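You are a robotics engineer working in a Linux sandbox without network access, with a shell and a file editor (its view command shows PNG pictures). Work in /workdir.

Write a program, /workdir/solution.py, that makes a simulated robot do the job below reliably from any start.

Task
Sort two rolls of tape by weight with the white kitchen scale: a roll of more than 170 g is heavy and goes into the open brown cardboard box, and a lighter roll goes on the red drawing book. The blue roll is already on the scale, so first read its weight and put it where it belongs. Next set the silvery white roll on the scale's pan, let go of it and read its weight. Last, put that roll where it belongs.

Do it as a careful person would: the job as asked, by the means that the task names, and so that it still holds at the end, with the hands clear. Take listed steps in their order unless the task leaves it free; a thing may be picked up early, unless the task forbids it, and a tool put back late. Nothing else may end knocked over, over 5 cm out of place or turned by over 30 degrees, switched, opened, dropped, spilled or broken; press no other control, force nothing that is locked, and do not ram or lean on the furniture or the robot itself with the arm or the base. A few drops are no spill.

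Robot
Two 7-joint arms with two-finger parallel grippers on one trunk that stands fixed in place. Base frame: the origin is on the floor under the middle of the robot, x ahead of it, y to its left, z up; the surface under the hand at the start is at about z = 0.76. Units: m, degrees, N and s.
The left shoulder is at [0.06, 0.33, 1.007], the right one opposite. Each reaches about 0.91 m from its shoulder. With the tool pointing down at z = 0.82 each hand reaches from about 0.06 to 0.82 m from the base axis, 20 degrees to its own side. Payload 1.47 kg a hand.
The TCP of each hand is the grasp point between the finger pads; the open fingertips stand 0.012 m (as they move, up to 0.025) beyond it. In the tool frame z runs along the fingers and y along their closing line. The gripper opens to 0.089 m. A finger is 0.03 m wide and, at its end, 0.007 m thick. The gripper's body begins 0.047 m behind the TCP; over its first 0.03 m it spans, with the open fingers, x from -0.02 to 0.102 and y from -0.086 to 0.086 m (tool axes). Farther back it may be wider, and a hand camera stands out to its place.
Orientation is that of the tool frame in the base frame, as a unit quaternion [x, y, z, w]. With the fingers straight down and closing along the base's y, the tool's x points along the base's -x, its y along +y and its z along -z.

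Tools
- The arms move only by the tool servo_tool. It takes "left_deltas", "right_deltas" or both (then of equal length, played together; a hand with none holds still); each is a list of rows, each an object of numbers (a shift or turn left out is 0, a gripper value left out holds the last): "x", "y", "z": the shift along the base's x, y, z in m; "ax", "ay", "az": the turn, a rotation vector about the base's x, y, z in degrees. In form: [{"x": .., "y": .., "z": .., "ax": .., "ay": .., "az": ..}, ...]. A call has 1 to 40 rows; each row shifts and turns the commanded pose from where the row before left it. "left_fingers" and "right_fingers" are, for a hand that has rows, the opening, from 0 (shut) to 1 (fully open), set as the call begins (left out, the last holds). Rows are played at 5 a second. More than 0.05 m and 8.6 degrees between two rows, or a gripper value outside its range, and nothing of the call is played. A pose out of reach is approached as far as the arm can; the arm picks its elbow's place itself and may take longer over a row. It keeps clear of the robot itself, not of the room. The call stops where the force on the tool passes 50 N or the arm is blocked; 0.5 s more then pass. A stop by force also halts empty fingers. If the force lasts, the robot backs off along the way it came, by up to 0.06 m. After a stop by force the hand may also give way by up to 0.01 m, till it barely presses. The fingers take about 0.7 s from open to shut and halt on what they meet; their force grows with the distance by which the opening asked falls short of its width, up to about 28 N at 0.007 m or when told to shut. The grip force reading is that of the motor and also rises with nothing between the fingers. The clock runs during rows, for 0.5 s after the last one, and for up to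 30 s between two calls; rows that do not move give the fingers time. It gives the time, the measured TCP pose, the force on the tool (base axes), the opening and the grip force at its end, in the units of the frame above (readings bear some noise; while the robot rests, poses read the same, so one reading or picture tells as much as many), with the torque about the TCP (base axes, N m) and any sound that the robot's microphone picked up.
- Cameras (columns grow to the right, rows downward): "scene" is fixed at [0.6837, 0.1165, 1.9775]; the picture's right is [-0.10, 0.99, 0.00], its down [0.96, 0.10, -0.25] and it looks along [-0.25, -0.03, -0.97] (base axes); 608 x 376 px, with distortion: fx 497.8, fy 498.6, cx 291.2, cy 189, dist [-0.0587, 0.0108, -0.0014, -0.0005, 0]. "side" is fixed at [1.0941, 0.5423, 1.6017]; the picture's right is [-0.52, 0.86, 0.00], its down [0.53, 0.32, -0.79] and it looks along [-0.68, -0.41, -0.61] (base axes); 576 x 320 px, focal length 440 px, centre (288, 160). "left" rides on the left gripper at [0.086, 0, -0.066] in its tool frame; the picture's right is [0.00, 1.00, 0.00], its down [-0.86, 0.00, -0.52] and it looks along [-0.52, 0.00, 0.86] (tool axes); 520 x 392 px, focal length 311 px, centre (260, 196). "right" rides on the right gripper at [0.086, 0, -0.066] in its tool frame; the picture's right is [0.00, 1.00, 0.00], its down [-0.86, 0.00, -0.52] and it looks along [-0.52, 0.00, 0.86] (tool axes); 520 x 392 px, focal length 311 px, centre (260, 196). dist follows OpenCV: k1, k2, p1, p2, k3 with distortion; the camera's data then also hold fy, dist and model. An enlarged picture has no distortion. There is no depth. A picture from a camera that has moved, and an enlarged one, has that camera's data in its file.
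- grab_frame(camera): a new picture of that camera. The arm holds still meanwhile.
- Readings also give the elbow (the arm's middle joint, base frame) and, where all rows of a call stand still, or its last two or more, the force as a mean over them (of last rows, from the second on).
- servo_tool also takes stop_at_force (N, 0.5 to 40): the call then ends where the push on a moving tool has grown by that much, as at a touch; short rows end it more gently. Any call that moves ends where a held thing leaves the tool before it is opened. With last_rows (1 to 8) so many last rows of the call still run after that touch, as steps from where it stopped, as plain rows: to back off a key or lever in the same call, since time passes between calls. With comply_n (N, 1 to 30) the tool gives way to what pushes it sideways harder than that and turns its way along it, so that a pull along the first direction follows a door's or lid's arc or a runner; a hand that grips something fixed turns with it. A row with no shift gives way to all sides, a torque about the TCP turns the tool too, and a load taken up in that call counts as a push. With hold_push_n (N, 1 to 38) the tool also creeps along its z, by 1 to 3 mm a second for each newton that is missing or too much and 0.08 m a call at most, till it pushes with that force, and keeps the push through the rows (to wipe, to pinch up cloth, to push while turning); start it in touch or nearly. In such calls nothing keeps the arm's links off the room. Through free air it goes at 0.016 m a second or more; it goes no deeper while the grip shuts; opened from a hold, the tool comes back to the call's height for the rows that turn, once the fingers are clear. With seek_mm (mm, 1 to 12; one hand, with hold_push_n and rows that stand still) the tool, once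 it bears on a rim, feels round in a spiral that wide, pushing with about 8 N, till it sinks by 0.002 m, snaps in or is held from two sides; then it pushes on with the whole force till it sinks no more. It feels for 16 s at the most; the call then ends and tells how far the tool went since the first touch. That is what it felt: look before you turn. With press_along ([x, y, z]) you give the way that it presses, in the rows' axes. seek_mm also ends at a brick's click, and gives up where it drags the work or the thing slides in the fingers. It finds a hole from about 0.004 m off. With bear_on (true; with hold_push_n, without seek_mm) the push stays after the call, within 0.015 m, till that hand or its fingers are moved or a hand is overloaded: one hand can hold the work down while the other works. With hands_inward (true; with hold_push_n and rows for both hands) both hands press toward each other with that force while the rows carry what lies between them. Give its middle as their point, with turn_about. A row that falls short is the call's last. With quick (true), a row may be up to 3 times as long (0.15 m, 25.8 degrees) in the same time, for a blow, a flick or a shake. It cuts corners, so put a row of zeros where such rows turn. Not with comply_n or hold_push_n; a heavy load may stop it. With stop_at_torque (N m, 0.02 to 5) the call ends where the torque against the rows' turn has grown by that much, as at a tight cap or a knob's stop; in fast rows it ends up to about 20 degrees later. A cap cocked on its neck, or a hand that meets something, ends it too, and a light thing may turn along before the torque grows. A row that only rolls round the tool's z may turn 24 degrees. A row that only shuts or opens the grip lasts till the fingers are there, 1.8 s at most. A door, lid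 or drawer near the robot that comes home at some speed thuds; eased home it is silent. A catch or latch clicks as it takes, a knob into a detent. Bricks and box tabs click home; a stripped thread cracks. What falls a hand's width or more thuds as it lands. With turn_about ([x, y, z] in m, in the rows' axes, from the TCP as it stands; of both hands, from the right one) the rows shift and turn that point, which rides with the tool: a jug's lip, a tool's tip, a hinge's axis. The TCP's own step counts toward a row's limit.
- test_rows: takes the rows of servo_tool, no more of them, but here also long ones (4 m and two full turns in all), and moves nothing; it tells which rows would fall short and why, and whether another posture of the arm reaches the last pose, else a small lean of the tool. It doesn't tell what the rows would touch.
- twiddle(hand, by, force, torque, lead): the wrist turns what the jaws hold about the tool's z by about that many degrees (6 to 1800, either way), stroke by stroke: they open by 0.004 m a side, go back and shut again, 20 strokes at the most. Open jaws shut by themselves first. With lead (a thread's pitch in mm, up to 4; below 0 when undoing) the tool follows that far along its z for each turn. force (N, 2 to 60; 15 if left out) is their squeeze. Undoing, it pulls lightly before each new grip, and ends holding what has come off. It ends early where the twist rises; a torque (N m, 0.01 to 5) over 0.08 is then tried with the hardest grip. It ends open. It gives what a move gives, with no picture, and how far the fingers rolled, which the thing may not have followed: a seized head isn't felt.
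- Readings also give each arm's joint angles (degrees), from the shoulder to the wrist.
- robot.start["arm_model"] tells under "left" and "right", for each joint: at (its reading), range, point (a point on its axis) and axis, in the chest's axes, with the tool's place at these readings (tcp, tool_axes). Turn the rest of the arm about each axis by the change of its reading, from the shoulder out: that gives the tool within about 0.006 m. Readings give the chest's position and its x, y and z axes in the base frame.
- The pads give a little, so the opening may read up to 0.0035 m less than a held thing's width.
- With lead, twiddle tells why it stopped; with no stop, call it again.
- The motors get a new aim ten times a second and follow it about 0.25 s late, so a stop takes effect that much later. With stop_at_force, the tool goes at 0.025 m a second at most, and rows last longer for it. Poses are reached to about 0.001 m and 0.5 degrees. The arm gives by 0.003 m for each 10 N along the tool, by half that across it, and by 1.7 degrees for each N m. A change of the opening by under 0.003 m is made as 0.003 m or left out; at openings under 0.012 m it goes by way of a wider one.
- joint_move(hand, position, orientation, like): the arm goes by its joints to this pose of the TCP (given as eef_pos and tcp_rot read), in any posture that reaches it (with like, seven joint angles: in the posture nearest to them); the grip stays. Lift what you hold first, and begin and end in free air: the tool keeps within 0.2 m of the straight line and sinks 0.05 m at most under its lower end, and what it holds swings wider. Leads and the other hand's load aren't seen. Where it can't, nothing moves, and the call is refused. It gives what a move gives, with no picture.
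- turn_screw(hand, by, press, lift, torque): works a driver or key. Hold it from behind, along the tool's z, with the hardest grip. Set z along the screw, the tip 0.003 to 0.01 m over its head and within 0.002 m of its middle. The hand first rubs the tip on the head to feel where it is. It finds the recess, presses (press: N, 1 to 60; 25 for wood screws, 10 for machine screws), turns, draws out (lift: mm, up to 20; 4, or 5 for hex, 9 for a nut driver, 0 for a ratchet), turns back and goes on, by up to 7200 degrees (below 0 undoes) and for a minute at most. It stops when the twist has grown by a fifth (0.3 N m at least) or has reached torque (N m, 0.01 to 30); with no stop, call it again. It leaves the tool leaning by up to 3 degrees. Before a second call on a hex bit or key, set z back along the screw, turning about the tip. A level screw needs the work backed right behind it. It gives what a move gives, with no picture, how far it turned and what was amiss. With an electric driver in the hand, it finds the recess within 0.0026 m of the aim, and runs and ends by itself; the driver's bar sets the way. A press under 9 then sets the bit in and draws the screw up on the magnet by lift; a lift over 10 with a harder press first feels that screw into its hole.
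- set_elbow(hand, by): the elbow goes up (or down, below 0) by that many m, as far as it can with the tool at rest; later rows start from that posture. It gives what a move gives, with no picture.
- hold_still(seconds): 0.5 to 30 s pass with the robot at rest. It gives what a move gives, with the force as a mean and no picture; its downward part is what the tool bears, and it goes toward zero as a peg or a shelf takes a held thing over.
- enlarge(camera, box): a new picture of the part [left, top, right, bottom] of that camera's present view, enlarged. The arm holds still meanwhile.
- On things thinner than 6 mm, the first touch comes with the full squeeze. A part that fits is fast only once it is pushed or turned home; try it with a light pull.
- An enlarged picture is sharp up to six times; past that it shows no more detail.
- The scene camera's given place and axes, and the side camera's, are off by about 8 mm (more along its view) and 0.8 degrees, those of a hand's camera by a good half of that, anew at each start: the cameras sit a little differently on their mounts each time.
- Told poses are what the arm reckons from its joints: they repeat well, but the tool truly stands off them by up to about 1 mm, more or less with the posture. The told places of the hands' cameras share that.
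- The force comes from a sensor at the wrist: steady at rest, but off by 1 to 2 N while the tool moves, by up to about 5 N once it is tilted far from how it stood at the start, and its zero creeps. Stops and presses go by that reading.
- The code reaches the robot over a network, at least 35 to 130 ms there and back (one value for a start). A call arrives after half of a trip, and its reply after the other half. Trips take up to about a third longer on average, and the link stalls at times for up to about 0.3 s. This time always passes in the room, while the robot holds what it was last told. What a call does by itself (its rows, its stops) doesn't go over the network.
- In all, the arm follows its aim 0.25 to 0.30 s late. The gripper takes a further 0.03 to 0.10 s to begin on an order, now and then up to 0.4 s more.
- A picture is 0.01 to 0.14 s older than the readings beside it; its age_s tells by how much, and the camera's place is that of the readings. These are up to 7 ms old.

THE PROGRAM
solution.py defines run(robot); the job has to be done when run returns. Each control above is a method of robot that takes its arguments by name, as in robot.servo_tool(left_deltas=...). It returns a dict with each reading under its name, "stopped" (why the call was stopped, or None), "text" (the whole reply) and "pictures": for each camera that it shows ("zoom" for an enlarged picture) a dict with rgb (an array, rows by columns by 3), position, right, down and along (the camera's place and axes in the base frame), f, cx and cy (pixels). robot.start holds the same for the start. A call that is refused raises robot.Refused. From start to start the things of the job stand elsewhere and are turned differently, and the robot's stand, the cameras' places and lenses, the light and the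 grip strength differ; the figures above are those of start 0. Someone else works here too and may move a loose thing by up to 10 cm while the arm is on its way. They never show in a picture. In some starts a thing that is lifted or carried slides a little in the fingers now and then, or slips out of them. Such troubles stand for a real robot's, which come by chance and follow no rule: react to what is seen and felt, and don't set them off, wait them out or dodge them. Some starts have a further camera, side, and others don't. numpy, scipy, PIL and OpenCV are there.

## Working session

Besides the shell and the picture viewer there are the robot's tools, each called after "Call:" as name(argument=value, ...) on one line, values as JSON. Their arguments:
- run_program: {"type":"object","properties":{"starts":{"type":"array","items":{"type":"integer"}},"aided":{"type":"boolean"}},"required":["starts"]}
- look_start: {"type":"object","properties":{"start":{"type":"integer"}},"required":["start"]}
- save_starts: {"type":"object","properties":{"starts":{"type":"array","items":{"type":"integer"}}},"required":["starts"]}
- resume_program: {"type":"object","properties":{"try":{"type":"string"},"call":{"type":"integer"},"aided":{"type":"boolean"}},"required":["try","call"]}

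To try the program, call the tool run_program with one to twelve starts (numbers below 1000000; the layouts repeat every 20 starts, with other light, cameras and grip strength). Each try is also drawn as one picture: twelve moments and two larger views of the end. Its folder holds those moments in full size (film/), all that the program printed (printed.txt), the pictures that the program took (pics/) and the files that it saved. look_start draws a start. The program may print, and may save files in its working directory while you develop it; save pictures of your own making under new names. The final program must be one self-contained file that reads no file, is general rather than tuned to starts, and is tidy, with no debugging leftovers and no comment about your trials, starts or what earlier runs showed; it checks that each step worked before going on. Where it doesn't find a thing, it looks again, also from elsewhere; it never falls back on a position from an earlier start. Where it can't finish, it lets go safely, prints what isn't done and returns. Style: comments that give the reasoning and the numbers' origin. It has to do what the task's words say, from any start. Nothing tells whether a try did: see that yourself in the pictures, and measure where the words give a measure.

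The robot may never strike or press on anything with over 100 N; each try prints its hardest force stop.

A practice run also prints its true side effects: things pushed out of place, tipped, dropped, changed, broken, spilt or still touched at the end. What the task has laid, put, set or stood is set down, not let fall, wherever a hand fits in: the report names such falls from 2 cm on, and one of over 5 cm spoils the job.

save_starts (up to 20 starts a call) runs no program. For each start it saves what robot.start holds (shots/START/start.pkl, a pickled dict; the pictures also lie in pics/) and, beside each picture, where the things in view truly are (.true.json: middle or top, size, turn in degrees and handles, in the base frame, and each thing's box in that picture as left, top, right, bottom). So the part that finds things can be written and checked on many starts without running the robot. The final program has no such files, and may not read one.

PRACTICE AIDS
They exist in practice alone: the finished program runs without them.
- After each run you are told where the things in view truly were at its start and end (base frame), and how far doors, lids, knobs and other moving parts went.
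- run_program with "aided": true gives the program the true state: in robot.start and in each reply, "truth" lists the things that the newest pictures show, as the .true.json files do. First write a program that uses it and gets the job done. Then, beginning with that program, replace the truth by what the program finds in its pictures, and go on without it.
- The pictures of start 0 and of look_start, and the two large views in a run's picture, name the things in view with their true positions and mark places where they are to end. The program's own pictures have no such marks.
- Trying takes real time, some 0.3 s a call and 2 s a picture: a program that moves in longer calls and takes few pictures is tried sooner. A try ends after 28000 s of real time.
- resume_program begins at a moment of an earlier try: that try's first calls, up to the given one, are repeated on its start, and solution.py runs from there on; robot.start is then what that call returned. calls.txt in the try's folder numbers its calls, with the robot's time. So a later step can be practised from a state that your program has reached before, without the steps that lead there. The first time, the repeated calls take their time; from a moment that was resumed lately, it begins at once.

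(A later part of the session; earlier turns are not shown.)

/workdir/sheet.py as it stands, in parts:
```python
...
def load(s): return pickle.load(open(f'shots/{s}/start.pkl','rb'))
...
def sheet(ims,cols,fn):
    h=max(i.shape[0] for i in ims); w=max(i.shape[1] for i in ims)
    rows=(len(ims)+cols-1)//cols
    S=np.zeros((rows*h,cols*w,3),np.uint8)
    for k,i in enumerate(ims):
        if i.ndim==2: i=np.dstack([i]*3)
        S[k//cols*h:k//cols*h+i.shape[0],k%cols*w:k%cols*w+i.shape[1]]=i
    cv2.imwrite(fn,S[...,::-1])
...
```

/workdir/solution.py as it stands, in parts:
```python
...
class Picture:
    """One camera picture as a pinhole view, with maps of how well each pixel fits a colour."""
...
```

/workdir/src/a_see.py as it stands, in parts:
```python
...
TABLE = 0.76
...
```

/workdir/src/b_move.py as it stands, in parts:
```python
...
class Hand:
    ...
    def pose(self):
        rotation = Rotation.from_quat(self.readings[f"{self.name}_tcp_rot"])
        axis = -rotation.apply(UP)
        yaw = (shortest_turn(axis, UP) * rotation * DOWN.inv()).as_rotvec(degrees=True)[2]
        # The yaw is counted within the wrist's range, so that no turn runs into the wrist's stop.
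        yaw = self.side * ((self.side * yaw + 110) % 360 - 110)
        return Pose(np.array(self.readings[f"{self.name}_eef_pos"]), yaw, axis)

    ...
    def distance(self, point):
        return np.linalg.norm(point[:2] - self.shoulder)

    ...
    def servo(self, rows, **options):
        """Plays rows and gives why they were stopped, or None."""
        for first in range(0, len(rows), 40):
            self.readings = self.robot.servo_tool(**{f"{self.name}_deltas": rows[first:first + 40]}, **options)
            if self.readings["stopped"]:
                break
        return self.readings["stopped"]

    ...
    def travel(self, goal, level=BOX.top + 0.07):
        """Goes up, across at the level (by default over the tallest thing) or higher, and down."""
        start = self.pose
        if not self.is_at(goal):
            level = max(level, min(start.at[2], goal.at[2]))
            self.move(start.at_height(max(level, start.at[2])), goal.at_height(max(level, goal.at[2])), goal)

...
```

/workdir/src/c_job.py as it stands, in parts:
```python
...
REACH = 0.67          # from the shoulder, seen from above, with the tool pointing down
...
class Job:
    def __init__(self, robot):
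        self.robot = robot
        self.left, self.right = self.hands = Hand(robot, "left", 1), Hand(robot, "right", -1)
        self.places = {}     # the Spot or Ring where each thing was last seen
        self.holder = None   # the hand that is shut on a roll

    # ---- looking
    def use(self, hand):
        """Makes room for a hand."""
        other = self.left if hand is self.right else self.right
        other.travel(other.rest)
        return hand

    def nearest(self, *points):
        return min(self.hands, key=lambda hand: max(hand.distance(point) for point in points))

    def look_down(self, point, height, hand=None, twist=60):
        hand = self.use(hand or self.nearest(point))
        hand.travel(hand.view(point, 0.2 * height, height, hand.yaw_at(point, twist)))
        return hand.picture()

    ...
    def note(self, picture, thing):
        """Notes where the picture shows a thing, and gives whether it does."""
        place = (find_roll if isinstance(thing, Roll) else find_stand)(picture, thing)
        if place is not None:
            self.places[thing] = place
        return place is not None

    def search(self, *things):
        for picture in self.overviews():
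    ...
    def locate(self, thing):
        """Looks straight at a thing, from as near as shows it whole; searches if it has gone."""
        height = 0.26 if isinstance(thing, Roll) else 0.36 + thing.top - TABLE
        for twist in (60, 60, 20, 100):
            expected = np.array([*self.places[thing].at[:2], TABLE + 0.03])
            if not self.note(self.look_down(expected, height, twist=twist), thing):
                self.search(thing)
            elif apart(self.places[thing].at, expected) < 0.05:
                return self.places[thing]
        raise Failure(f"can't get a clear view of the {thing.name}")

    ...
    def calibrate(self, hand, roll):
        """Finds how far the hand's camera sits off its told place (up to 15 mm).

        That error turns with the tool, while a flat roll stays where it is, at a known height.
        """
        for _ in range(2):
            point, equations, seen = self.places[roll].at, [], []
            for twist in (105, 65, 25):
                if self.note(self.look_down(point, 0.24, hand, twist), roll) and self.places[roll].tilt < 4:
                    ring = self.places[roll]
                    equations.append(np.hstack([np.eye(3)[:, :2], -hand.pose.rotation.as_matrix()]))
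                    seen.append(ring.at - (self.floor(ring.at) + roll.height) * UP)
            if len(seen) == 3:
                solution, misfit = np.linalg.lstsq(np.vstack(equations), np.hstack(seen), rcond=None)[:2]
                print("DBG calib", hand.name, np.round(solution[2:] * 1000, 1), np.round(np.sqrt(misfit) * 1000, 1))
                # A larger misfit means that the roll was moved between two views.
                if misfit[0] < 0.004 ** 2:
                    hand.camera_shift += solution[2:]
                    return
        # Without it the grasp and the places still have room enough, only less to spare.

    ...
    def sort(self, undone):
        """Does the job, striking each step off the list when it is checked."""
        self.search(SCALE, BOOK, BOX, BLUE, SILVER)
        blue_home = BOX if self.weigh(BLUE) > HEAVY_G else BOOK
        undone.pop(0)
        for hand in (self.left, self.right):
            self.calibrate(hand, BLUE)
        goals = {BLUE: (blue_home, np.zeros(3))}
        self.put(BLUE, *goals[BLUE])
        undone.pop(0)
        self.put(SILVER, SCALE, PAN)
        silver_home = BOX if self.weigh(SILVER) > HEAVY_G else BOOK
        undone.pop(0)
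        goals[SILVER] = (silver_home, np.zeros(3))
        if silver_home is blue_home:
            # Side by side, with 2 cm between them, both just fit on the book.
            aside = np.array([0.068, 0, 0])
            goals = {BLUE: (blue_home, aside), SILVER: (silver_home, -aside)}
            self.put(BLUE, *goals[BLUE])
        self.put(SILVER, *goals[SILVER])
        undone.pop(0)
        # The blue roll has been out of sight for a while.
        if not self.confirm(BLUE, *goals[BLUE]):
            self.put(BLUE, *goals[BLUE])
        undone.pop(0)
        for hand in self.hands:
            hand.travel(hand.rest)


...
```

View /workdir/pics/run.png

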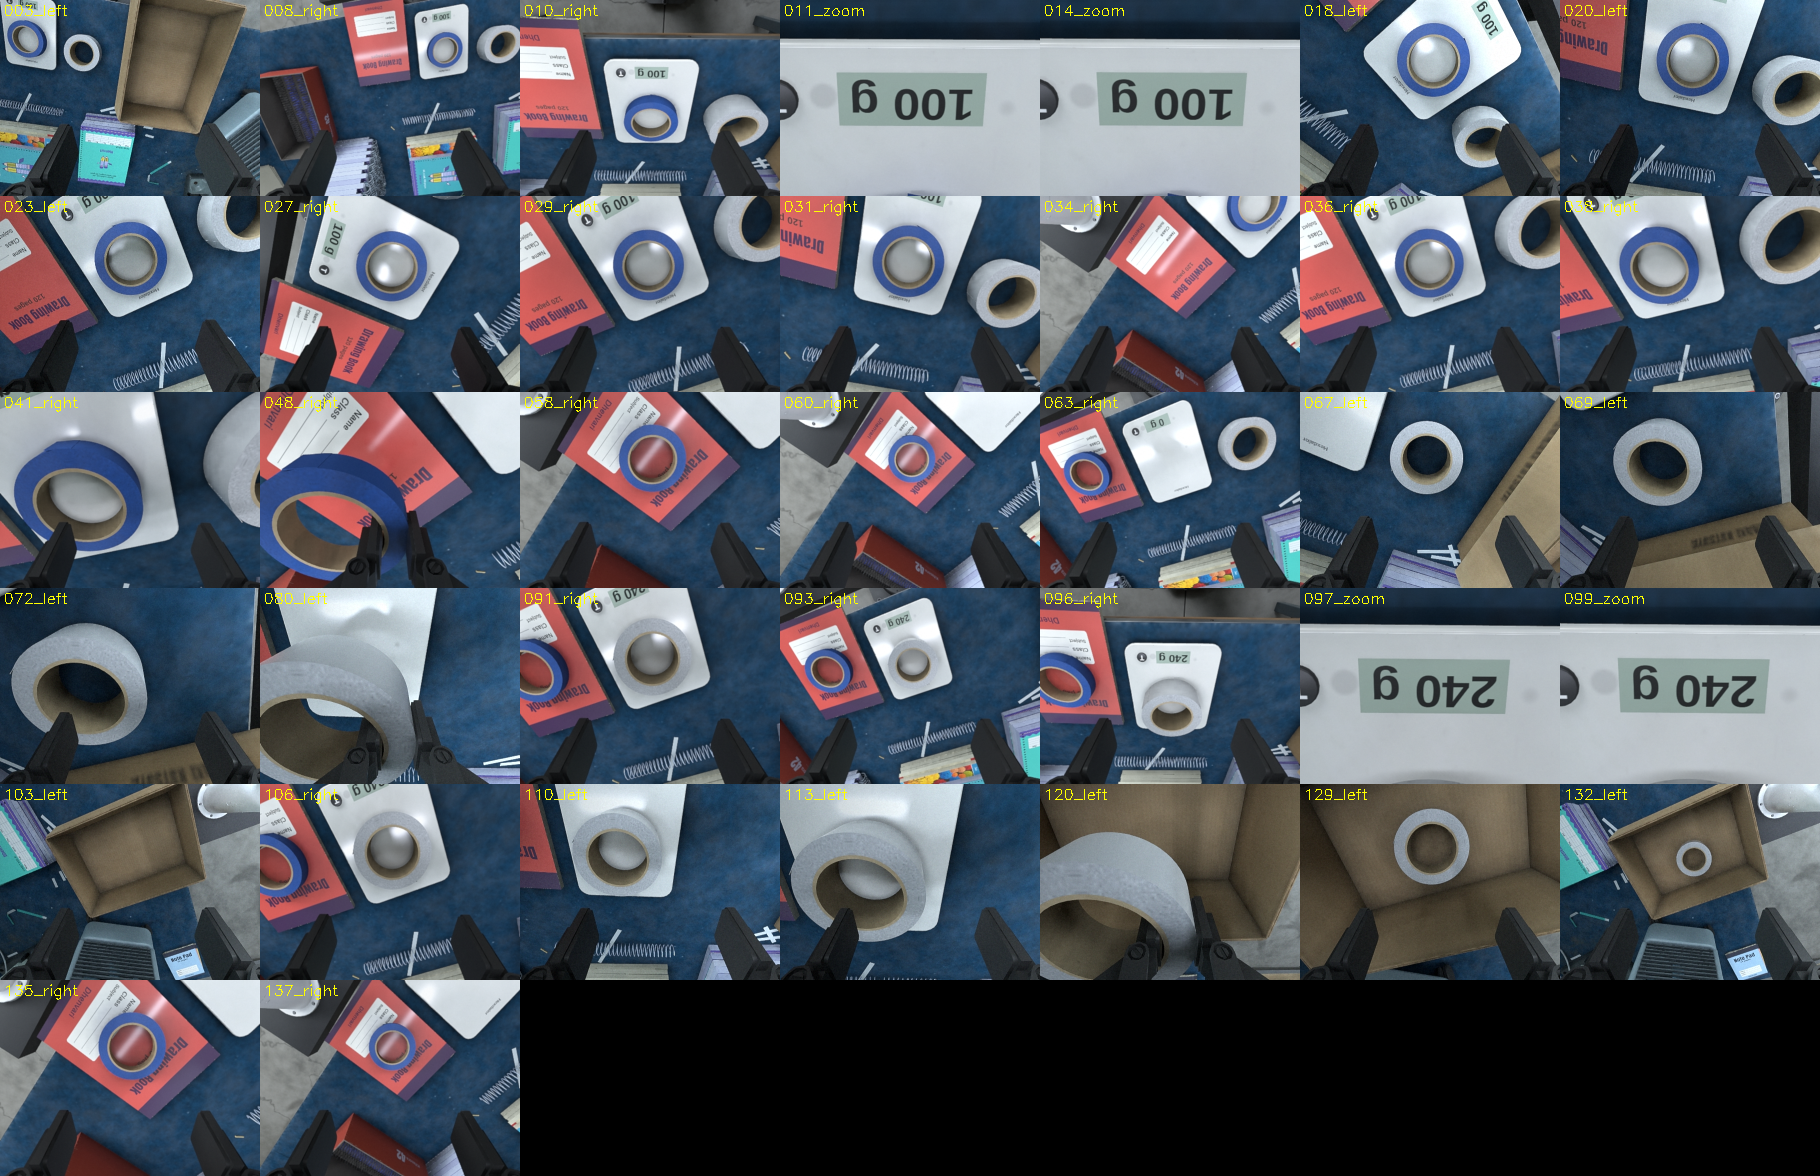

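```bash
cd /workdir; python - <<'E'
s=open('src/c_job.py').read()
s=s.replace('print("DBG ','dbg("DBG ')
s=s.replace('''        self.holder = None   # the hand that is shut on a roll
''','''        self.active = self.left
        self.holder = None   # the hand that is shut on a roll
''')
s=s.replace('''        other.travel(other.rest)
        return hand
''','''        other.travel(other.rest)
        self.active = hand
        return hand
''')
s=s.replace('''        hand = self.use(hand or self.nearest(point))
''','''        """A picture from above, by the hand that is already at work if it reaches with ease."""
        if hand is None:
            hand = self.active if self.active.distance(point) < REACH else self.nearest(point)
        self.use(hand)
''')
s=s.replace('0.36 + thing.top - TABLE','0.39 + thing.top - TABLE')
s=s.replace('for hand in (self.left, self.right):\n            self.calibrate','for hand in (self.left, self.right):\n            self.calibrate')
s=s.replace('''        return place is not None

''','''        dbg("DBG note", thing.name, place and np.round(place.at, 3), place and round(getattr(place, "tilt", None) or getattr(place, "yaw", 0), 1))
        return place is not None

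''')
open('src/c_job.py','w').write(s)
s=open('src/b_move.py').read()
s=s.replace('''            if self.readings["stopped"]:
''','''            dbg("DBG servo", self.name, self.readings["t"], np.round(self.pose.at, 3), round(self.pose.yaw), self.opening, self.readings[self.name + "_joint angles"], self.readings[self.name + "_elbow"], self.readings[self.name + "_ft_force"], self.readings["stopped"], [l for l in self.readings["text"].splitlines() if "sound" in l or "heard" in l])
            if self.readings["stopped"]:
''')
open('src/b_move.py','w').write(s)
E
cat > build.sh <<'E'
#!/bin/sh
cd /workdir; cat src/a_see.py src/b_move.py src/c_job.py > solution.py
if [ "$1" = final ]; then sed -i '/"DBG /d' solution.py
else cat >> solution.py <<'F'


def dbg(*a):
    with open("dbg.txt", "a") as f:
        print(*a, file=f)
F
fi
python -c "import runpy; runpy.run_path('solution.py')" && wc -l solution.py
E
./build.sh
```

```text
890 solution.py
```

Call:
run_program(starts=[0,29,34,48,2,3,5,19])

```text
start 0: the program ran to its end; ended at 180 s after 109 calls; force stops 0; side effects: none; picture: runs/009_start0/film.png
truly, at the start (base frame, m): masking tape middle [0.478, -0.03, 0.79], turned -90.0 degrees; drawing book middle [0.436, -0.299, 0.765], turned -73.0 degrees; duct tape middle [0.509, 0.146, 0.784], turned -80.0 degrees; kitchen scale pan top [0.478, -0.03, 0.778], turned -90.0 degrees; open cardboard box middle [0.482, 0.427, 0.84], turned 0.0 degrees
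truly, at the end (base frame, m): masking tape middle [0.442, -0.296, 0.783], turned -119.0 degrees; drawing book middle [0.436, -0.299, 0.765], turned -73.0 degrees; duct tape middle [0.481, -0.028, 0.802], turned -128.0 degrees; kitchen scale pan top [0.478, -0.03, 0.778], turned -90.0 degrees; open cardboard box middle [0.482, 0.427, 0.84], turned 0.0 degrees; binding coil middle [0.735, -0.062, 0.775], turned -1.0 degrees; paper offcut middle [0.75, -0.084, 0.76], its own corners [[0.819, -0.111, 0.76], [0.685, -0.047, 0.76], [0.681, -0.056, 0.76], [0.814, -0.12, 0.76]], 100% lying open; kitchen scale middle [0.46, -0.03, 0.769], turned -90.0 degrees; long notebook middle [0.926, -0.066, 0.818], turned 0.0 degrees; long notebook middle [0.917, -0.066, 0.805], turned 0.0 degrees; long notebook middle [0.921, -0.062, 0.792], turned 0.0 degrees; wood splinter middle [0.766, -0.251, 0.761], turned -145.0 degrees; long notebook middle [0.919, -0.063, 0.779], turned 1.0 degrees; long notebook middle [0.917, -0.061, 0.766], turned 1.0 degrees; kitchen scale tare button middle [0.374, -0.085, 0.779], slid to -0.0 (shut 0.0, open 0.002); punched notebook middle [0.981, -0.066, 0.833], turned -1.0 degrees
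truly, parts that move: kitchen scale tare button slides from 0 (shut) to 2 (open) mm: -0 at the start, -0 to -0 on the way, -0 at the end
The blue roll weighs 100 g.
Trying again, as the right hand fell short (out of reach).
Trying again, as the right hand fell short (out of reach).
Trying again, as the right hand fell short (out of reach).
Trying again, as the right hand fell short (out of reach).
Trying again, as the right hand fell short (out of reach).
Trying again, as the right hand fell short (out of reach).
Stopped: can't get the silvery roll to the scale. Not done: weigh the silvery roll, put the silvery roll away, check the result.

start 29: the program ran to its end; ended at 332 s after 208 calls; force stops 0; side effects: none; picture: runs/009_start29/film.png
truly, at the start (base frame, m): masking tape middle [0.478, -0.08, 0.79], turned -90.0 degrees; drawing book middle [0.473, -0.332, 0.765], turned -2.0 degrees; duct tape middle [0.44, 0.113, 0.784], turned 117.0 degrees; kitchen scale pan top [0.478, -0.08, 0.778], turned -90.0 degrees; open cardboard box middle [0.512, 0.391, 0.84], turned -179.0 degrees; kitchen scale tare button middle [0.374, -0.135, 0.779], slid to -0.0 (shut 0.0, open 0.002); kitchen scale middle [0.46, -0.08, 0.769], turned -90.0 degrees
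truly, at the end (base frame, m): masking tape middle [0.477, -0.33, 0.783], turned -120.0 degrees; drawing book middle [0.473, -0.332, 0.765], turned -2.0 degrees; duct tape middle [0.514, 0.421, 0.79], turned 142.0 degrees; kitchen scale pan top [0.478, -0.08, 0.778], turned -90.0 degrees; open cardboard box middle [0.512, 0.391, 0.84], turned -179.0 degrees; fan rotor middle [0.657, 0.698, 1.022], turned to -0.0 degrees (shut 0.0, open 360.0)
truly, parts that move: kitchen scale tare button slides from 0 (shut) to 2 (open) mm: -0 at the start, -0 to -0 on the way, -0 at the end; fan rotor turns from 0 (shut) to 360 (open) degrees: -0 at the start, -0 to -0 on the way, -0 at the end; first castor fork turns from 0 (shut) to 360 (open) degrees: -0 at the start, -0 to -0 on the way, -0 at the end; first castor wheel turns from 0 (shut) to 360 (open) degrees: -0 at the start, -0 to -0 on the way, -0 at the end; second castor fork turns from 0 (shut) to 360 (open) degrees: -0 at the start, -0 to -0 on the way, -0 at the end; second castor wheel turns from 0 (shut) to 360 (open) degrees: 0 at the start, 0 to 0 on the way, 0 at the end
The blue roll weighs 100 g.
Trying again, as the blue roll isn't where it was.
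The silvery roll weighs 243 g.
Both rolls are sorted.

start 34: the program ran to its end; ended at 208 s after 119 calls; force stops 0; side effects: none; picture: runs/009_start34/film.png
truly, at the start (base frame, m): masking tape middle [0.478, -0.08, 0.79], turned -90.0 degrees; drawing book middle [0.474, -0.381, 0.765], turned 72.0 degrees; duct tape middle [0.576, 0.096, 0.784], turned 1.0 degrees; kitchen scale pan top [0.478, -0.08, 0.778], turned -90.0 degrees; open cardboard box middle [0.482, 0.377, 0.84], turned 0.0 degrees; kitchen scale tare button middle [0.374, -0.135, 0.779], slid to -0.0 (shut 0.0, open 0.002); kitchen scale middle [0.46, -0.08, 0.769], turned -90.0 degrees
truly, at the end (base frame, m): masking tape middle [0.474, -0.382, 0.783], turned -125.0 degrees; drawing book middle [0.474, -0.381, 0.765], turned 72.0 degrees; duct tape middle [0.48, 0.409, 0.79], turned 57.0 degrees; kitchen scale pan top [0.478, -0.08, 0.778], turned -90.0 degrees; open cardboard box middle [0.482, 0.377, 0.84], turned 0.0 degrees; fan rotor middle [0.657, 0.698, 1.022], turned to -0.0 degrees (shut 0.0, open 360.0)
truly, parts that move: kitchen scale tare button slides from 0 (shut) to 2 (open) mm: -0 at the start, -0 to -0 on the way, -0 at the end; fan rotor turns from 0 (shut) to 360 (open) degrees: -0 at the start, -0 to -0 on the way, -0 at the end; notebook cover turns from 0 (shut) to 180 (open) degrees: -0 at the start, -0 to -0 on the way, -0 at the end; first castor fork turns from 0 (shut) to 360 (open) degrees: -0 at the start, -0 to -0 on the way, -0 at the end; first castor wheel turns from 0 (shut) to 360 (open) degrees: -0 at the start, -0 to -0 on the way, -0 at the end; second castor fork turns from 0 (shut) to 360 (open) degrees: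 -0 at the start, -0 to -0 on the way, -0 at the end
The blue roll weighs 100 g.
The silvery roll weighs 240 g.
Both rolls are sorted.

start 48: the program ran to its end; ended at 212 s after 122 calls; force stops 0; side effects: none; picture: runs/009_start48/film.png
truly, at the start (base frame, m): masking tape middle [0.478, -0.03, 0.79], turned -90.0 degrees; drawing book middle [0.518, -0.295, 0.765], turned 110.0 degrees; duct tape middle [0.379, 0.192, 0.784], turned -70.0 degrees; kitchen scale pan top [0.478, -0.03, 0.778], turned -90.0 degrees; open cardboard box middle [0.482, 0.427, 0.84], turned 0.0 degrees; kitchen scale tare button middle [0.374, -0.085, 0.779], slid to -0.0 (shut 0.0, open 0.002); kitchen scale middle [0.46, -0.03, 0.769], turned -90.0 degrees
truly, at the end (base frame, m): masking tape middle [0.518, -0.293, 0.783], turned -125.0 degrees; drawing book middle [0.518, -0.295, 0.765], turned 110.0 degrees; duct tape middle [0.481, 0.453, 0.79], turned -13.0 degrees; kitchen scale pan top [0.478, -0.03, 0.778], turned -90.0 degrees; open cardboard box middle [0.482, 0.427, 0.84], turned 0.0 degrees
truly, parts that move: kitchen scale tare button slides from 0 (shut) to 2 (open) mm: -0 at the start, -0 to -0 on the way, -0 at the end; fan rotor turns from 0 (shut) to 360 (open) degrees: -0 at the start, -0 to -0 on the way, -0 at the end; first castor fork turns from 0 (shut) to 360 (open) degrees: -0 at the start, -0 to -0 on the way, -0 at the end; first castor wheel turns from 0 (shut) to 360 (open) degrees: -0 at the start, -0 to -0 on the way, -0 at the end; second castor fork turns from 0 (shut) to 360 (open) degrees: -0 at the start, -0 to -0 on the way, -0 at the end
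The blue roll weighs 100 g.
Trying again, as the blue roll isn't where it was.
The silvery roll weighs 240 g.
Both rolls are sorted.

start 2: the program ran to its end; ended at 258 s after 162 calls; force stops 0; side effects: none; picture: runs/009_start2/film.png
truly, at the start (base frame, m): masking tape middle [0.428, -0.03, 0.79], turned -90.0 degrees; drawing book middle [0.504, -0.304, 0.765], turned 2.0 degrees; duct tape middle [0.396, 0.17, 0.784], turned 21.0 degrees; kitchen scale pan top [0.428, -0.03, 0.778], turned -90.0 degrees; open cardboard box middle [0.432, 0.427, 0.84], turned 0.0 degrees; kitchen scale tare button middle [0.324, -0.085, 0.779], slid to -0.0 (shut 0.0, open 0.002); kitchen scale middle [0.41, -0.03, 0.769], turned -90.0 degrees
truly, at the end (base frame, m): masking tape middle [0.503, -0.307, 0.783], turned -123.0 degrees; drawing book middle [0.504, -0.304, 0.765], turned 2.0 degrees; duct tape middle [0.426, 0.455, 0.79], turned 57.0 degrees; kitchen scale pan top [0.428, -0.03, 0.778], turned -90.0 degrees; open cardboard box middle [0.432, 0.427, 0.84], turned 0.0 degrees; fan rotor middle [0.607, 0.748, 1.022], turned to -0.0 degrees (shut 0.0, open 360.0)
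truly, parts that move: kitchen scale tare button slides from 0 (shut) to 2 (open) mm: -0 at the start, -0 to -0 on the way, -0 at the end; notebook cover turns from 0 (shut) to 180 (open) degrees: -0 at the start, -0 to -0 on the way, -0 at the end; first castor fork turns from 0 (shut) to 360 (open) degrees: -0 at the start, -0 to -0 on the way, -0 at the end; first castor wheel turns from 0 (shut) to 360 (open) degrees: -0 at the start, -0 to -0 on the way, -0 at the end; second castor fork turns from 0 (shut) to 360 (open) degrees: -0 at the start, -0 to -0 on the way, -0 at the end; second castor wheel turns from 0 (shut) to 360 (open) degrees: 0 at the start, 0 to 0 on the way, 0 at the end; fan rotor turns from 0 (shut) to 360 (open) degrees: -0 at the start, -0 to -0 on the way, -0 at the end
The blue roll weighs 100 g.
Trying again, as the blue roll isn't in the fingers.
Trying again, as the blue roll isn't in the fingers.
Trying again, as the blue roll isn't where it was.
The silvery roll weighs 240 g.
Both rolls are sorted.

start 3: the program ran to its end; ended at 174 s after 109 calls; force stops 0; side effects: none; picture: runs/009_start3/film.png
truly, at the start (base frame, m): masking tape middle [0.378, -0.13, 0.79], turned -90.0 degrees; drawing book middle [0.346, -0.403, 0.765], turned 123.0 degrees; duct tape middle [0.387, 0.057, 0.784], turned -137.0 degrees; kitchen scale pan top [0.378, -0.13, 0.778], turned -90.0 degrees; open cardboard box middle [0.382, 0.327, 0.84], turned 0.0 degrees; kitchen scale middle [0.36, -0.13, 0.769], turned -90.0 degrees; kitchen scale tare button middle [0.274, -0.185, 0.779], slid to -0.0 (shut 0.0, open 0.002)
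truly, at the end (base frame, m): masking tape middle [0.344, -0.401, 0.783], turned -136.0 degrees; drawing book middle [0.346, -0.403, 0.765], turned 123.0 degrees; duct tape middle [0.38, 0.358, 0.79], turned -23.0 degrees; kitchen scale pan top [0.378, -0.13, 0.778], turned -90.0 degrees; open cardboard box middle [0.382, 0.327, 0.84], turned 0.0 degrees; fan rotor middle [0.557, 0.648, 1.022], turned to -0.0 degrees (shut 0.0, open 360.0); fan dial middle [0.584, 0.695, 1.195], turned to 0.0 degrees (shut 0.0, open 90.0); castor fan middle [0.585, 0.697, 0.999], turned -120.0 degrees
truly, parts that move: kitchen scale tare button slides from 0 (shut) to 2 (open) mm: -0 at the start, -0 to -0 on the way, -0 at the end; fan rotor turns from 0 (shut) to 360 (open) degrees: -0 at the start, -0 to -0 on the way, -0 at the end; fan dial turns from 0 (shut) to 90 (open) degrees: 0 at the start, 0 to 0 on the way, 0 at the end; first castor fork turns from 0 (shut) to 360 (open) degrees: -0 at the start, -0 to -0 on the way, -0 at the end; first castor wheel turns from 0 (shut) to 360 (open) degrees: -0 at the start, -0 to -0 on the way, -0 at the end; second castor fork turns from 0 (shut) to 360 (open) degrees: -0 at the start, -0 to -0 on the way, -0 at the end
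The blue roll weighs 100 g.
The silvery roll weighs 240 g.
Both rolls are sorted.

start 5: the program ran to its end; ended at 194 s after 120 calls; force stops 0; side effects: none; picture: runs/009_start5/film.png
truly, at the start (base frame, m): masking tape middle [0.428, -0.13, 0.79], turned -90.0 degrees; drawing book middle [0.376, -0.402, 0.765], turned 162.0 degrees; duct tape middle [0.33, 0.061, 0.784], turned 31.0 degrees; kitchen scale pan top [0.428, -0.13, 0.778], turned -90.0 degrees; open cardboard box middle [0.432, 0.327, 0.84], turned 0.0 degrees; kitchen scale tare button middle [0.324, -0.185, 0.779], slid to -0.0 (shut 0.0, open 0.002); kitchen scale middle [0.41, -0.13, 0.769], turned -90.0 degrees
truly, at the end (base frame, m): masking tape middle [0.379, -0.402, 0.783], turned -137.0 degrees; drawing book middle [0.376, -0.402, 0.765], turned 162.0 degrees; duct tape middle [0.426, 0.359, 0.79], turned 46.0 degrees; kitchen scale pan top [0.428, -0.13, 0.778], turned -90.0 degrees; open cardboard box middle [0.432, 0.327, 0.84], turned 0.0 degrees; fan rotor middle [0.607, 0.648, 1.022], turned to -0.0 degrees (shut 0.0, open 360.0); castor fan middle [0.635, 0.697, 0.999], turned -120.0 degrees
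truly, parts that move: kitchen scale tare button slides from 0 (shut) to 2 (open) mm: -0 at the start, -0 to -0 on the way, -0 at the end; fan rotor turns from 0 (shut) to 360 (open) degrees: -0 at the start, -0 to -0 on the way, -0 at the end; first castor fork turns from 0 (shut) to 360 (open) degrees: -0 at the start, -0 to -0 on the way, -0 at the end; first castor wheel turns from 0 (shut) to 360 (open) degrees: -0 at the start, -0 to -0 on the way, -0 at the end; second castor fork turns from 0 (shut) to 360 (open) degrees: -0 at the start, -0 to -0 on the way, -0 at the end
The blue roll weighs 100 g.
Trying again, as the blue roll isn't where it was.
The silvery roll weighs 240 g.
Both rolls are sorted.

start 19: the program ran to its end; ended at 224 s after 137 calls; force stops 0; side effects: none; picture: runs/009_start19/film.png
truly, at the start (base frame, m): masking tape middle [0.478, -0.08, 0.79], turned -90.0 degrees; drawing book middle [0.556, -0.357, 0.765], turned -84.0 degrees; duct tape middle [0.495, 0.108, 0.784], turned 96.0 degrees; kitchen scale pan top [0.478, -0.08, 0.778], turned -90.0 degrees; open cardboard box middle [0.482, 0.377, 0.84], turned 0.0 degrees; kitchen scale tare button middle [0.374, -0.135, 0.779], slid to -0.0 (shut 0.0, open 0.002)
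truly, at the end (base frame, m): masking tape middle [0.556, -0.356, 0.783], turned -123.0 degrees; drawing book middle [0.556, -0.357, 0.765], turned -84.0 degrees; duct tape middle [0.477, 0.409, 0.79], turned 125.0 degrees; kitchen scale pan top [0.478, -0.08, 0.778], turned -90.0 degrees; open cardboard box middle [0.482, 0.377, 0.84], turned 0.0 degrees; fan rotor middle [0.657, 0.698, 1.022], turned to -0.0 degrees (shut 0.0, open 360.0)
truly, parts that move: kitchen scale tare button slides from 0 (shut) to 2 (open) mm: -0 at the start, -0 to -0 on the way, -0 at the end; fan rotor turns from 0 (shut) to 360 (open) degrees: -0 at the start, -0 to -0 on the way, -0 at the end; notebook cover turns from 0 (shut) to 180 (open) degrees: -0 at the start, -0 to -0 on the way, -0 at the end; first castor fork turns from 0 (shut) to 360 (open) degrees: -0 at the start, -0 to -0 on the way, -0 at the end; first castor wheel turns from 0 (shut) to 360 (open) degrees: -0 at the start, -0 to -0 on the way, -0 at the end; second castor fork turns from 0 (shut) to 360 (open) degrees: -0 at the start, -0 to -0 on the way, -0 at the end; second castor wheel turns from 0 (shut) to 360 (open) degrees: 0 at the start, 0 to 0 on the way, 0 at the end
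The blue roll weighs 100 g.
The silvery roll weighs 240 g.
Both rolls are sorted.
```

```bash
cd /workdir; grep -n "" runs/009_start0/dbg.txt | sed 's/DBG //' | awk 'NR>100' | cut -c1-190 | sed -n '12,34p'; echo; grep -v -E "servo|grip" runs/009_start29/dbg.txt | sed 's/DBG //' | tr '\n' ';' | cut -c1-3000
```

```text
112:servo right 162.3 [0.496 0.015 0.816] -20 0.0475 [29.2, 27.4, 10.1, 106.8, -6.4, 46.4, -117.7] [0.2132, -0.2339, 1.243] [-0.1, -0.2, -0.2] None []
113:servo right 163.7 [0.496 0.014 0.885] -20 0.0475 [28.2, 21.2, 11.5, 103.6, -5.0, 55.7, -118.6] [0.191, -0.2479, 1.2609] [0.2, -0.3, -0.5] None []
114:servo right 164.9 [0.495 0.015 0.885] -19 0.0888 [28.2, 21.2, 11.5, 103.6, -5.0, 55.7, -118.8] [0.191, -0.2479, 1.2619] [-0.1, -0.4, -0.3] None []
115:servo right 166.9 [ 0.502 -0.039  0.972] -25 0.0888 [20.6, 15.4, 11.1, 96.3, 4.7, 73.6, -125.6] [0.176, -0.276, 1.2761] [0.0, -0.1, -0.4] None []
116:note silvery roll [ 0.481 -0.029  0.823] 0.9
117:servo right 169.1 [ 0.456 -0.028  1.12 ] -23 0.0888 [21.9, 9.6, 13.5, 79.7, 5.2, 95.3, -121.3] [0.148, -0.2818, 1.2871] [0.0, -0.3, -0.2] None []
118:note scale [ 0.462 -0.029  0.   ] 1.2
119:servo right 171.4 [ 0.308 -0.006  0.985] -20 0.0888 [30.8, -16.4, 26.6, 130.9, -7.7, 60.9, -99.9] [0.015, -0.329, 1.301] [0.2, -0.3, -0.3] None []
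120:note scale [ 0.904 -0.065  0.   ] 89.8
121:note silvery roll [ 0.486 -0.027  0.822] 0.5
122:servo right 174.8 [ 0.652 -0.038  1.065] -33 0.0888 [22.8, 50.0, 12.2, 27.2, -9.1, 100.9, -118.2] [0.2931, -0.22, 1.156] [0.0, -0.5, -0.2] None []
123:servo right 175.8 [ 0.651 -0.039  1.066] -33 0.0888 [22.7, 49.9, 12.2, 27.4, -9.1, 100.9, -118.3] [0.2931, -0.2211, 1.1559] [-0.1, -0.3, -0.3] None []
124:servo right 176.8 [ 0.652 -0.039  1.065] -33 0.0888 [22.8, 50.6, 12.1, 26.2, -9.1, 101.3, -118.4] [0.294, -0.2189, 1.1531] [0.1, -0.5, -0.2] None []
125:servo right 177.8 [ 0.653 -0.04   1.065] -33 0.0888 [23.1, 51.7, 11.8, 24.1, -9.0, 102.4, -118.6] [0.297, -0.2169, 1.1479] [0.1, -0.3, -0.3] None []
126:servo right 178.8 [ 0.653 -0.041  1.065] -34 0.0888 [23.0, 51.5, 11.8, 24.4, -9.0, 102.2, -118.2] [0.2959, -0.2179, 1.1489] [0.0, -0.3, -0.3] None []
127:servo right 179.9 [ 0.653 -0.04   1.065] -34 0.0888 [23.0, 51.5, 11.8, 24.4, -9.0, 102.2, -118.2] [0.2959, -0.2179, 1.1489] [0.1, -0.3, -0.3] None []

note scale [ 0.462 -0.091  0.   ] 0.6;note drawing book None None;note cardboard box [0.516 0.389 0.   ] 0.3;note blue roll [ 0.484 -0.093  0.795] 0;note silvery roll [0.441 0.112 0.818] 0;note drawing book [ 0.481 -0.318  0.   ] -91.8;note scale [ 0.464 -0.069  0.   ] 0.3;note blue roll [ 0.478 -0.071  0.807] 1.1;note blue roll [ 0.481 -0.079  0.811] 0.4;note blue roll [ 0.481 -0.081  0.81 ] 0.6;note blue roll [ 0.479 -0.082  0.81 ] 0.2;calib left [0.7 1.8 7.6] [0.4];note blue roll [ 0.488 -0.077  0.807] 1.5;note blue roll [ 0.484 -0.072  0.807] 1.3;note blue roll [ 0.478 -0.071  0.806] 1.3;calib right [-0.5 -9.2  3.5] [0.7];note drawing book [ 0.476 -0.33   0.   ] -91.8;note blue roll [ 0.479 -0.079  0.803] 1.0;plan right 1 0.035 -24 0.035 -55;note drawing book [ 0.476 -0.331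  0.   ] -91.8;note blue roll [ 0.5   -0.058  0.803] 1.2;plan right 1 0.035 -23 0.035 -55;held 0.72 [ 0.2 -1.7 -1.7] 1.0;touch -1.3 [0.2, 0.3, 0.4];note blue roll [ 0.478 -0.33   0.796] 2.0;note drawing book [ 0.476 -0.33   0.   ] -92.4;note scale [ 0.462 -0.078  0.   ] 0.3;note silvery roll [0.441 0.113 0.805] 0.9;plan right -1 0.022 -46 0.031 -104;held 0.0 [ 5.  85.9 54.9] 29.1;touch 1.8 [0.1, 0.0, -1.6];note silvery roll [ 0.48  -0.078  0.822] 1.0;note scale [ 0.462 -0.078  0.   ] 0.0;note scale [ 0.493 -0.079  0.   ] 0.3;note silvery roll [ 0.482 -0.078  0.822] 1.0;note scale [ 0.463 -0.078  0.   ] 0.6;note silvery roll [ 0.48  -0.078  0.822] 1.1;plan right 1 0.035 -24 0.035 -24;held 0.42 [ 1.5 -1.9 -4.2] 1.3;touch -2.0 [0.0, -0.1, -1.9];note silvery roll [ 0.483 -0.075  0.822] 1.4;note scale [ 0.463 -0.078  0.   ] 0.3;note scale [ 0.503 -0.079  0.   ] 0.6;note silvery roll [ 0.489 -0.075  0.821] 1.1;note scale [ 0.462 -0.078  0.   ] 0.3;note silvery roll [ 0.482 -0.075  0.822] 1.3;plan right 1 0.035 -24 0.035 -24;held 0.35 [ 1.9 -1.8 -2.6] 0.6;touch -2.1 [0.0, 0.0, -2.1];note silvery roll [ 0.481 -0.076  0.822] 1.4;note scale [ 0.462 -0.078  0.   ] 0.0;note scale [ 0.496 -0.082  0.   ] -0.6;note silvery roll [ 0.484 -0.076  0.821] 0.2;note scale [ 0.46  -0.082  0.   ] 0.0;note silvery roll [ 0.481 -0.075  0.821] 1.4;plan right 1 0.035 -24 0.035 -24;held 0.4 [ 0.7 -1.5 -3.7] 1.1;touch -2.1 [0.1, 0.0, -2.2];note silvery roll [ 0.481 -0.08   0.822] 1.4;note scale [ 0.463 -0.078  0.   ] 0.6;note scale [ 0.461 -0.08   0.   ] 0.3;note silvery roll [ 0.481 -0.081  0.824] 0.9;note scale [ 0.46  -0.081  0.   ] 0.0;note silvery roll [ 0.481 -0.08   0.823] 0.1;note cardboard box [0.515 0.39  0.   ] 0.6;note silvery roll [ 0.48  -0.08   0.822] 0.6;plan left 1 0.035 11 0.027 86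;held 0.24 [-1.2  0.3 -1.7] 0.7;touch 0.0 [-0.1, 0.3, -1.9];note silvery roll [0.515 0.421 0.81 ] 0.3;note cardboard box [0.514 0.39  0.   ] 0.6;note blue roll [ 0.478 -0.329  0.797] 1.5;note drawing book [ 0.476 -0.33   0.   ] -91.8;
```

```bash
cd /workdir; grep -E "plan|grip|held|touch|blue|left the|slip" runs/009_start2/dbg.txt | sed 's/DBG //' | cut -c1-330 | sed -n 8,36p; grep -h -E "calib|held|touch" runs/009_*/dbg.txt | sed 's/DBG //' | sort | tr '\n' ';'
```

```text
note blue roll [ 0.43  -0.031  0.797] 0.7
note blue roll [ 0.429 -0.03   0.803] 0.6
plan right 1 0.035 -16 0.035 -52
grip 0.0192 59.7
grip 0.0192 61.1
grip 0.0192 63.9
held 0.68 [2.4 2.5 0.4] 0.1
servo right 67.1 [ 0.539 -0.278  0.849] -51 0.0 [16.1, 11.7, -10.2, 123.6, 3.1, 45.0, -124.6] [0.1681, -0.3079, 1.284] [-0.1, 0.0, -0.4] stopped in row 10 (right hand): the held thing left the tool; the commanded pose is now the measured one []
grip 0.0 67.1
note blue roll [ 0.502 -0.298  0.797] 101.4
note blue roll [ 0.504 -0.304  0.796] 0.8
plan right 1 0.035 -52 0.035 -52
grip 0.0189 93.1
grip 0.0189 94.7
grip 0.0189 95.4
held 0.72 [ 2.5  2.6 -3. ] 0.5
servo right 99.2 [ 0.539 -0.28   0.832] -52 0.0 [14.9, 13.4, -8.9, 124.3, 2.4, 42.7, -123.5] [0.1771, -0.307, 1.2799] [-0.1, 0.3, -0.2] stopped in row 13 (right hand): the held thing left the tool; the commanded pose is now the measured one []
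grip 0.0 99.2
note blue roll [ 0.503 -0.307  0.797] 0.7
plan right 1 0.035 -52 0.035 -52
note blue roll [ 0.503 -0.337  0.797] 0.3
plan right 1 0.035 -56 0.035 -52
grip 0.0195 132.1
grip 0.0195 133.5
grip 0.0195 134.4
held 0.68 [ 2.4  2.2 -0.1] 0.3
grip 0.0195 142.2
touch 0.2 [0.2, 0.4, -0.1]
note blue roll [ 0.503 -0.307  0.796] 0.4
calib left [ 0.2 -0.   4.6] [0.8];calib left [ 4.6 -4.5 -6.4] [0.9];calib left [ 6.  -1.9 -8. ] [0.4];calib left [-0.5  0.7 -5.3] [0.2];calib left [-2.2 -3.  -3.2] [0.7];calib left [-2.6  1.2  2.9] [0.5];calib left [-6.3  4.5  8.8] [0.8];calib left [0.7 1.8 7.6] [0.4];calib right [ 0.2 -1.6  3.5] [0.6];calib right [ 1.1 -2.6 -6.6] [0.3];calib right [ 1.8  1.4 -5.5] [0.3];calib right [-0.   2.   5.1] [0.6];calib right [-0.1  0.9  6.7] [0.1];calib right [-0.5 -9.2  3.5] [0.7];calib right [-3.1  3.  -1.4] [0.4];calib right [-6.  -0.   1.9] [0.9];held 0.0 [ 5.  85.9 54.9] 29.1;held 0.0 [-26.3  55.5  42.5] 11.7;held 0.0 [-74.4 -25.9  56.7] 29.7;held 0.0 [-75.7  31.5  54.1] 28.9;held 0.0 [-75.8  29.5  50.5] 28.0;held 0.0 [-80.9 -21.8  48.8] 28.2;held 0.21 [-2.1  0.4  1.2] 1.9;held 0.24 [-1.2  0.3 -1.7] 0.7;held 0.25 [-2.5  1.6 -0.6] 0.5;held 0.31 [ 2.   0.4 -4. ] 2.2;held 0.35 [ 1.9 -1.8 -2.6] 0.6;held 0.4 [ 0.7 -1.5 -3.7] 1.1;held 0.4 [-0.8 -1.2 -2.1] 0.3;held 0.42 [ 1.5 -1.9 -4.2] 1.3;held 0.43 [ 0.7 -0.9 -3.3] 1.3;held 0.43 [-1.  -0.1 -0.9] 0.6;held 0.44 [ 3.  -2.3 -2.5] 0.4;held 0.46 [ 1.5 -0.7 -2.9] 1.0;held 0.49 [ 0.6 -1.2 -3. ] 0.3;held 0.54 [-1.1 -0.3 -3.3] 0.9;held 0.57 [ 2.4 -1.  -0.4] 0.3;held 0.6 [ 1.7 -0.8 -1.5] 0.3;held 0.6 [ 2.9 -0.2  0.1] 0.3;held 0.61 [ 2.8 -1.9 -0.3] 0.9;held 0.62 [ 1.4 -1.1 -1.4] 0.5;held 0.68 [ 2.4  2.2 -0.1] 0.3;held 0.68 [2.4 2.5 0.4] 0.1;held 0.72 [ 0.2 -1.7 -1.7] 1.0;held 0.72 [ 2.5  2.6 -3. ] 0.5;held 0.83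 [ 2.2  1.3 -8.8] 0.2;servo right 67.1 [ 0.539 -0.278  0.849] -51 0.0 [16.1, 11.7, -10.2, 123.6, 3.1, 45.0, -124.6] [0.1681, -0.3079, 1.284] [-0.1, 0.0, -0.4] stopped in row 10 (right hand): the held thing left the tool; the commanded pose is now the measured one [];servo right 99.2 [ 0.539 -0.28   0.832] -52 0.0 [14.9, 13.4, -8.9, 124.3, 2.4, 42.7, -123.5] [0.1771, -0.307, 1.2799] [-0.1, 0.3, -0.2] stopped in row 13 (right hand): the held thing left the tool; the commanded pose is now the measured one [];touch -0.1 [0.1, 0.5, -1.6];touch -0.2 [-0.1, 0.1, -1.9];touch -0.2 [-0.1, 0.5, -2.1];touch -0.3 [0.2, 0.2, -2.4];touch -0.4 [0.5, 0.3, 0.1];touch -0.5 [-0.1, 0.4, 0.3];touch -0.5 [-0.3, 0.3, -2.3];touch -0.6 [0.0, 0.1, -2.6];touch -0.7 [-0.2, 0.5, -1.1];touch -1.0 [1.1, -0.4, -1.9];touch -1.2 [-0.3, 0.0, 0.3];touch -1.3 [0.1, 0.1, -2.1];touch -1.3 [0.2, 0.3, 0.4];touch -1.4 [0.1, -0.1, -1.5];touch -2.0 [0.0, -0.1, -1.9];touch -2.1 [0.0, 0.0, -2.1];touch -2.1 [0.1, 0.0, -2.2];touch 0.0 [-0.1, 0.3, -1.9];touch 0.2 [0.0, -0.1, 0.0];touch 0.2 [0.1, 0.5, -2.8];touch 0.2 [0.2, 0.4, -0.1];touch 0.2 [0.4, 0.6, 0.1];touch 0.7 [-0.3, -0.5, -2.1];touch 1.1 [0.0, 0.0, -1.2];touch 1.7 [0.0, 0.1, -2.3];touch 1.8 [0.1, 0.0, -1.6];touch 2.4 [-0.4, 0.0, -1.4];touch 4.1 [0.1, -0.2, -2.2];
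```

```bash
cd /workdir; cat > dv.py <<'E'
import glob,json,cv2,numpy as np,os
from solution import *
from sheet import sheet
np.set_printoptions(precision=3,suppress=True,linewidth=200)
def ld(f):
    j=json.load(open(f[:-4]+'.json')); j['rgb']=cv2.imread(f)[...,::-1]; return j
def pics(run,kinds=('left','right')): return [f for f in sorted(glob.glob(f'runs/{run}/pics/*.png')) if f[:-4].split('_')[-1] in kinds and not os.path.basename(f).startswith('000')]
def u8(m): return (np.clip(m,0,1)*255).astype('u1')
E
cat > t8.py <<'E'
from dv import *
ims=[]
for run in ('009_start0','009_start29'):
    F=[f for f in pics(run) if abs(ld(f)['position'][2]-1.028)<.01 and ld(f)['position'][0]<.3]
    P=Picture(ld(F[1])); ims+=[P.rgb.astype('u1'),u8(P.maps['white'])]
for run in ('009_start29','009_start0'):
    F=[f for f in pics(run) if .92<ld(f)['position'][2]<.97 and ld(f)['position'][1]<.05 and ld(f)['position'][1]>-.2]
    print(run,F)
    P=Picture(ld(F[-1] if run=='009_start0' else F[2])); ims+=[P.rgb.astype('u1'),u8(P.maps['yellowness']*3+.3)]
sheet([cv2.resize(i,None,fx=.8,fy=.8) for i in ims],4,'pics/run.png')
E
python t8.py; grep -E "plan|held" runs/009_*/dbg.txt | grep -B1 "held 0.0" | cut -c10-100
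```

```text
009_start29 ['runs/009_start29/pics/089_right.png', 'runs/009_start29/pics/113_right.png', 'runs/009_start29/pics/120_right.png', 'runs/009_start29/pics/143_right.png', 'runs/009_start29/pics/149_right.png', 'runs/009_start29/pics/175_right.png', 'runs/009_start29/pics/182_right.png', 'runs/009_start29/pics/219_left.png']
009_start0 ['runs/009_start0/pics/081_left.png', 'runs/009_start0/pics/107_right.png', 'runs/009_start0/pics/114_right.png']
start0/dbg.txt:DBG plan right 1 0.035 -19 0.035 -19
start0/dbg.txt:DBG held 0.0 [-75.7  31.5  54.1] 28.9

start19/dbg.txt:DBG plan left -1 0.034 58 0.035 10
start19/dbg.txt:DBG held 0.0 [-80.9 -21.8  48.8] 28.2
start19/dbg.txt:DBG plan right 1 0.035 -25 0.035 -24
start19/dbg.txt:DBG held 0.0 [-26.3  55.5  42.5] 11.7

start29/dbg.txt:DBG plan right -1 0.022 -46 0.031 -104
start29/dbg.txt:DBG held 0.0 [ 5.  85.9 54.9] 29.1

start48/dbg.txt:DBG plan left -1 0.035 32 0.035 14
start48/dbg.txt:DBG held 0.0 [-74.4 -25.9  56.7] 29.7

start5/dbg.txt:DBG plan right -1 0.023 40 0.035 -26
start5/dbg.txt:DBG held 0.0 [-75.8  29.5  50.5] 28.0
```

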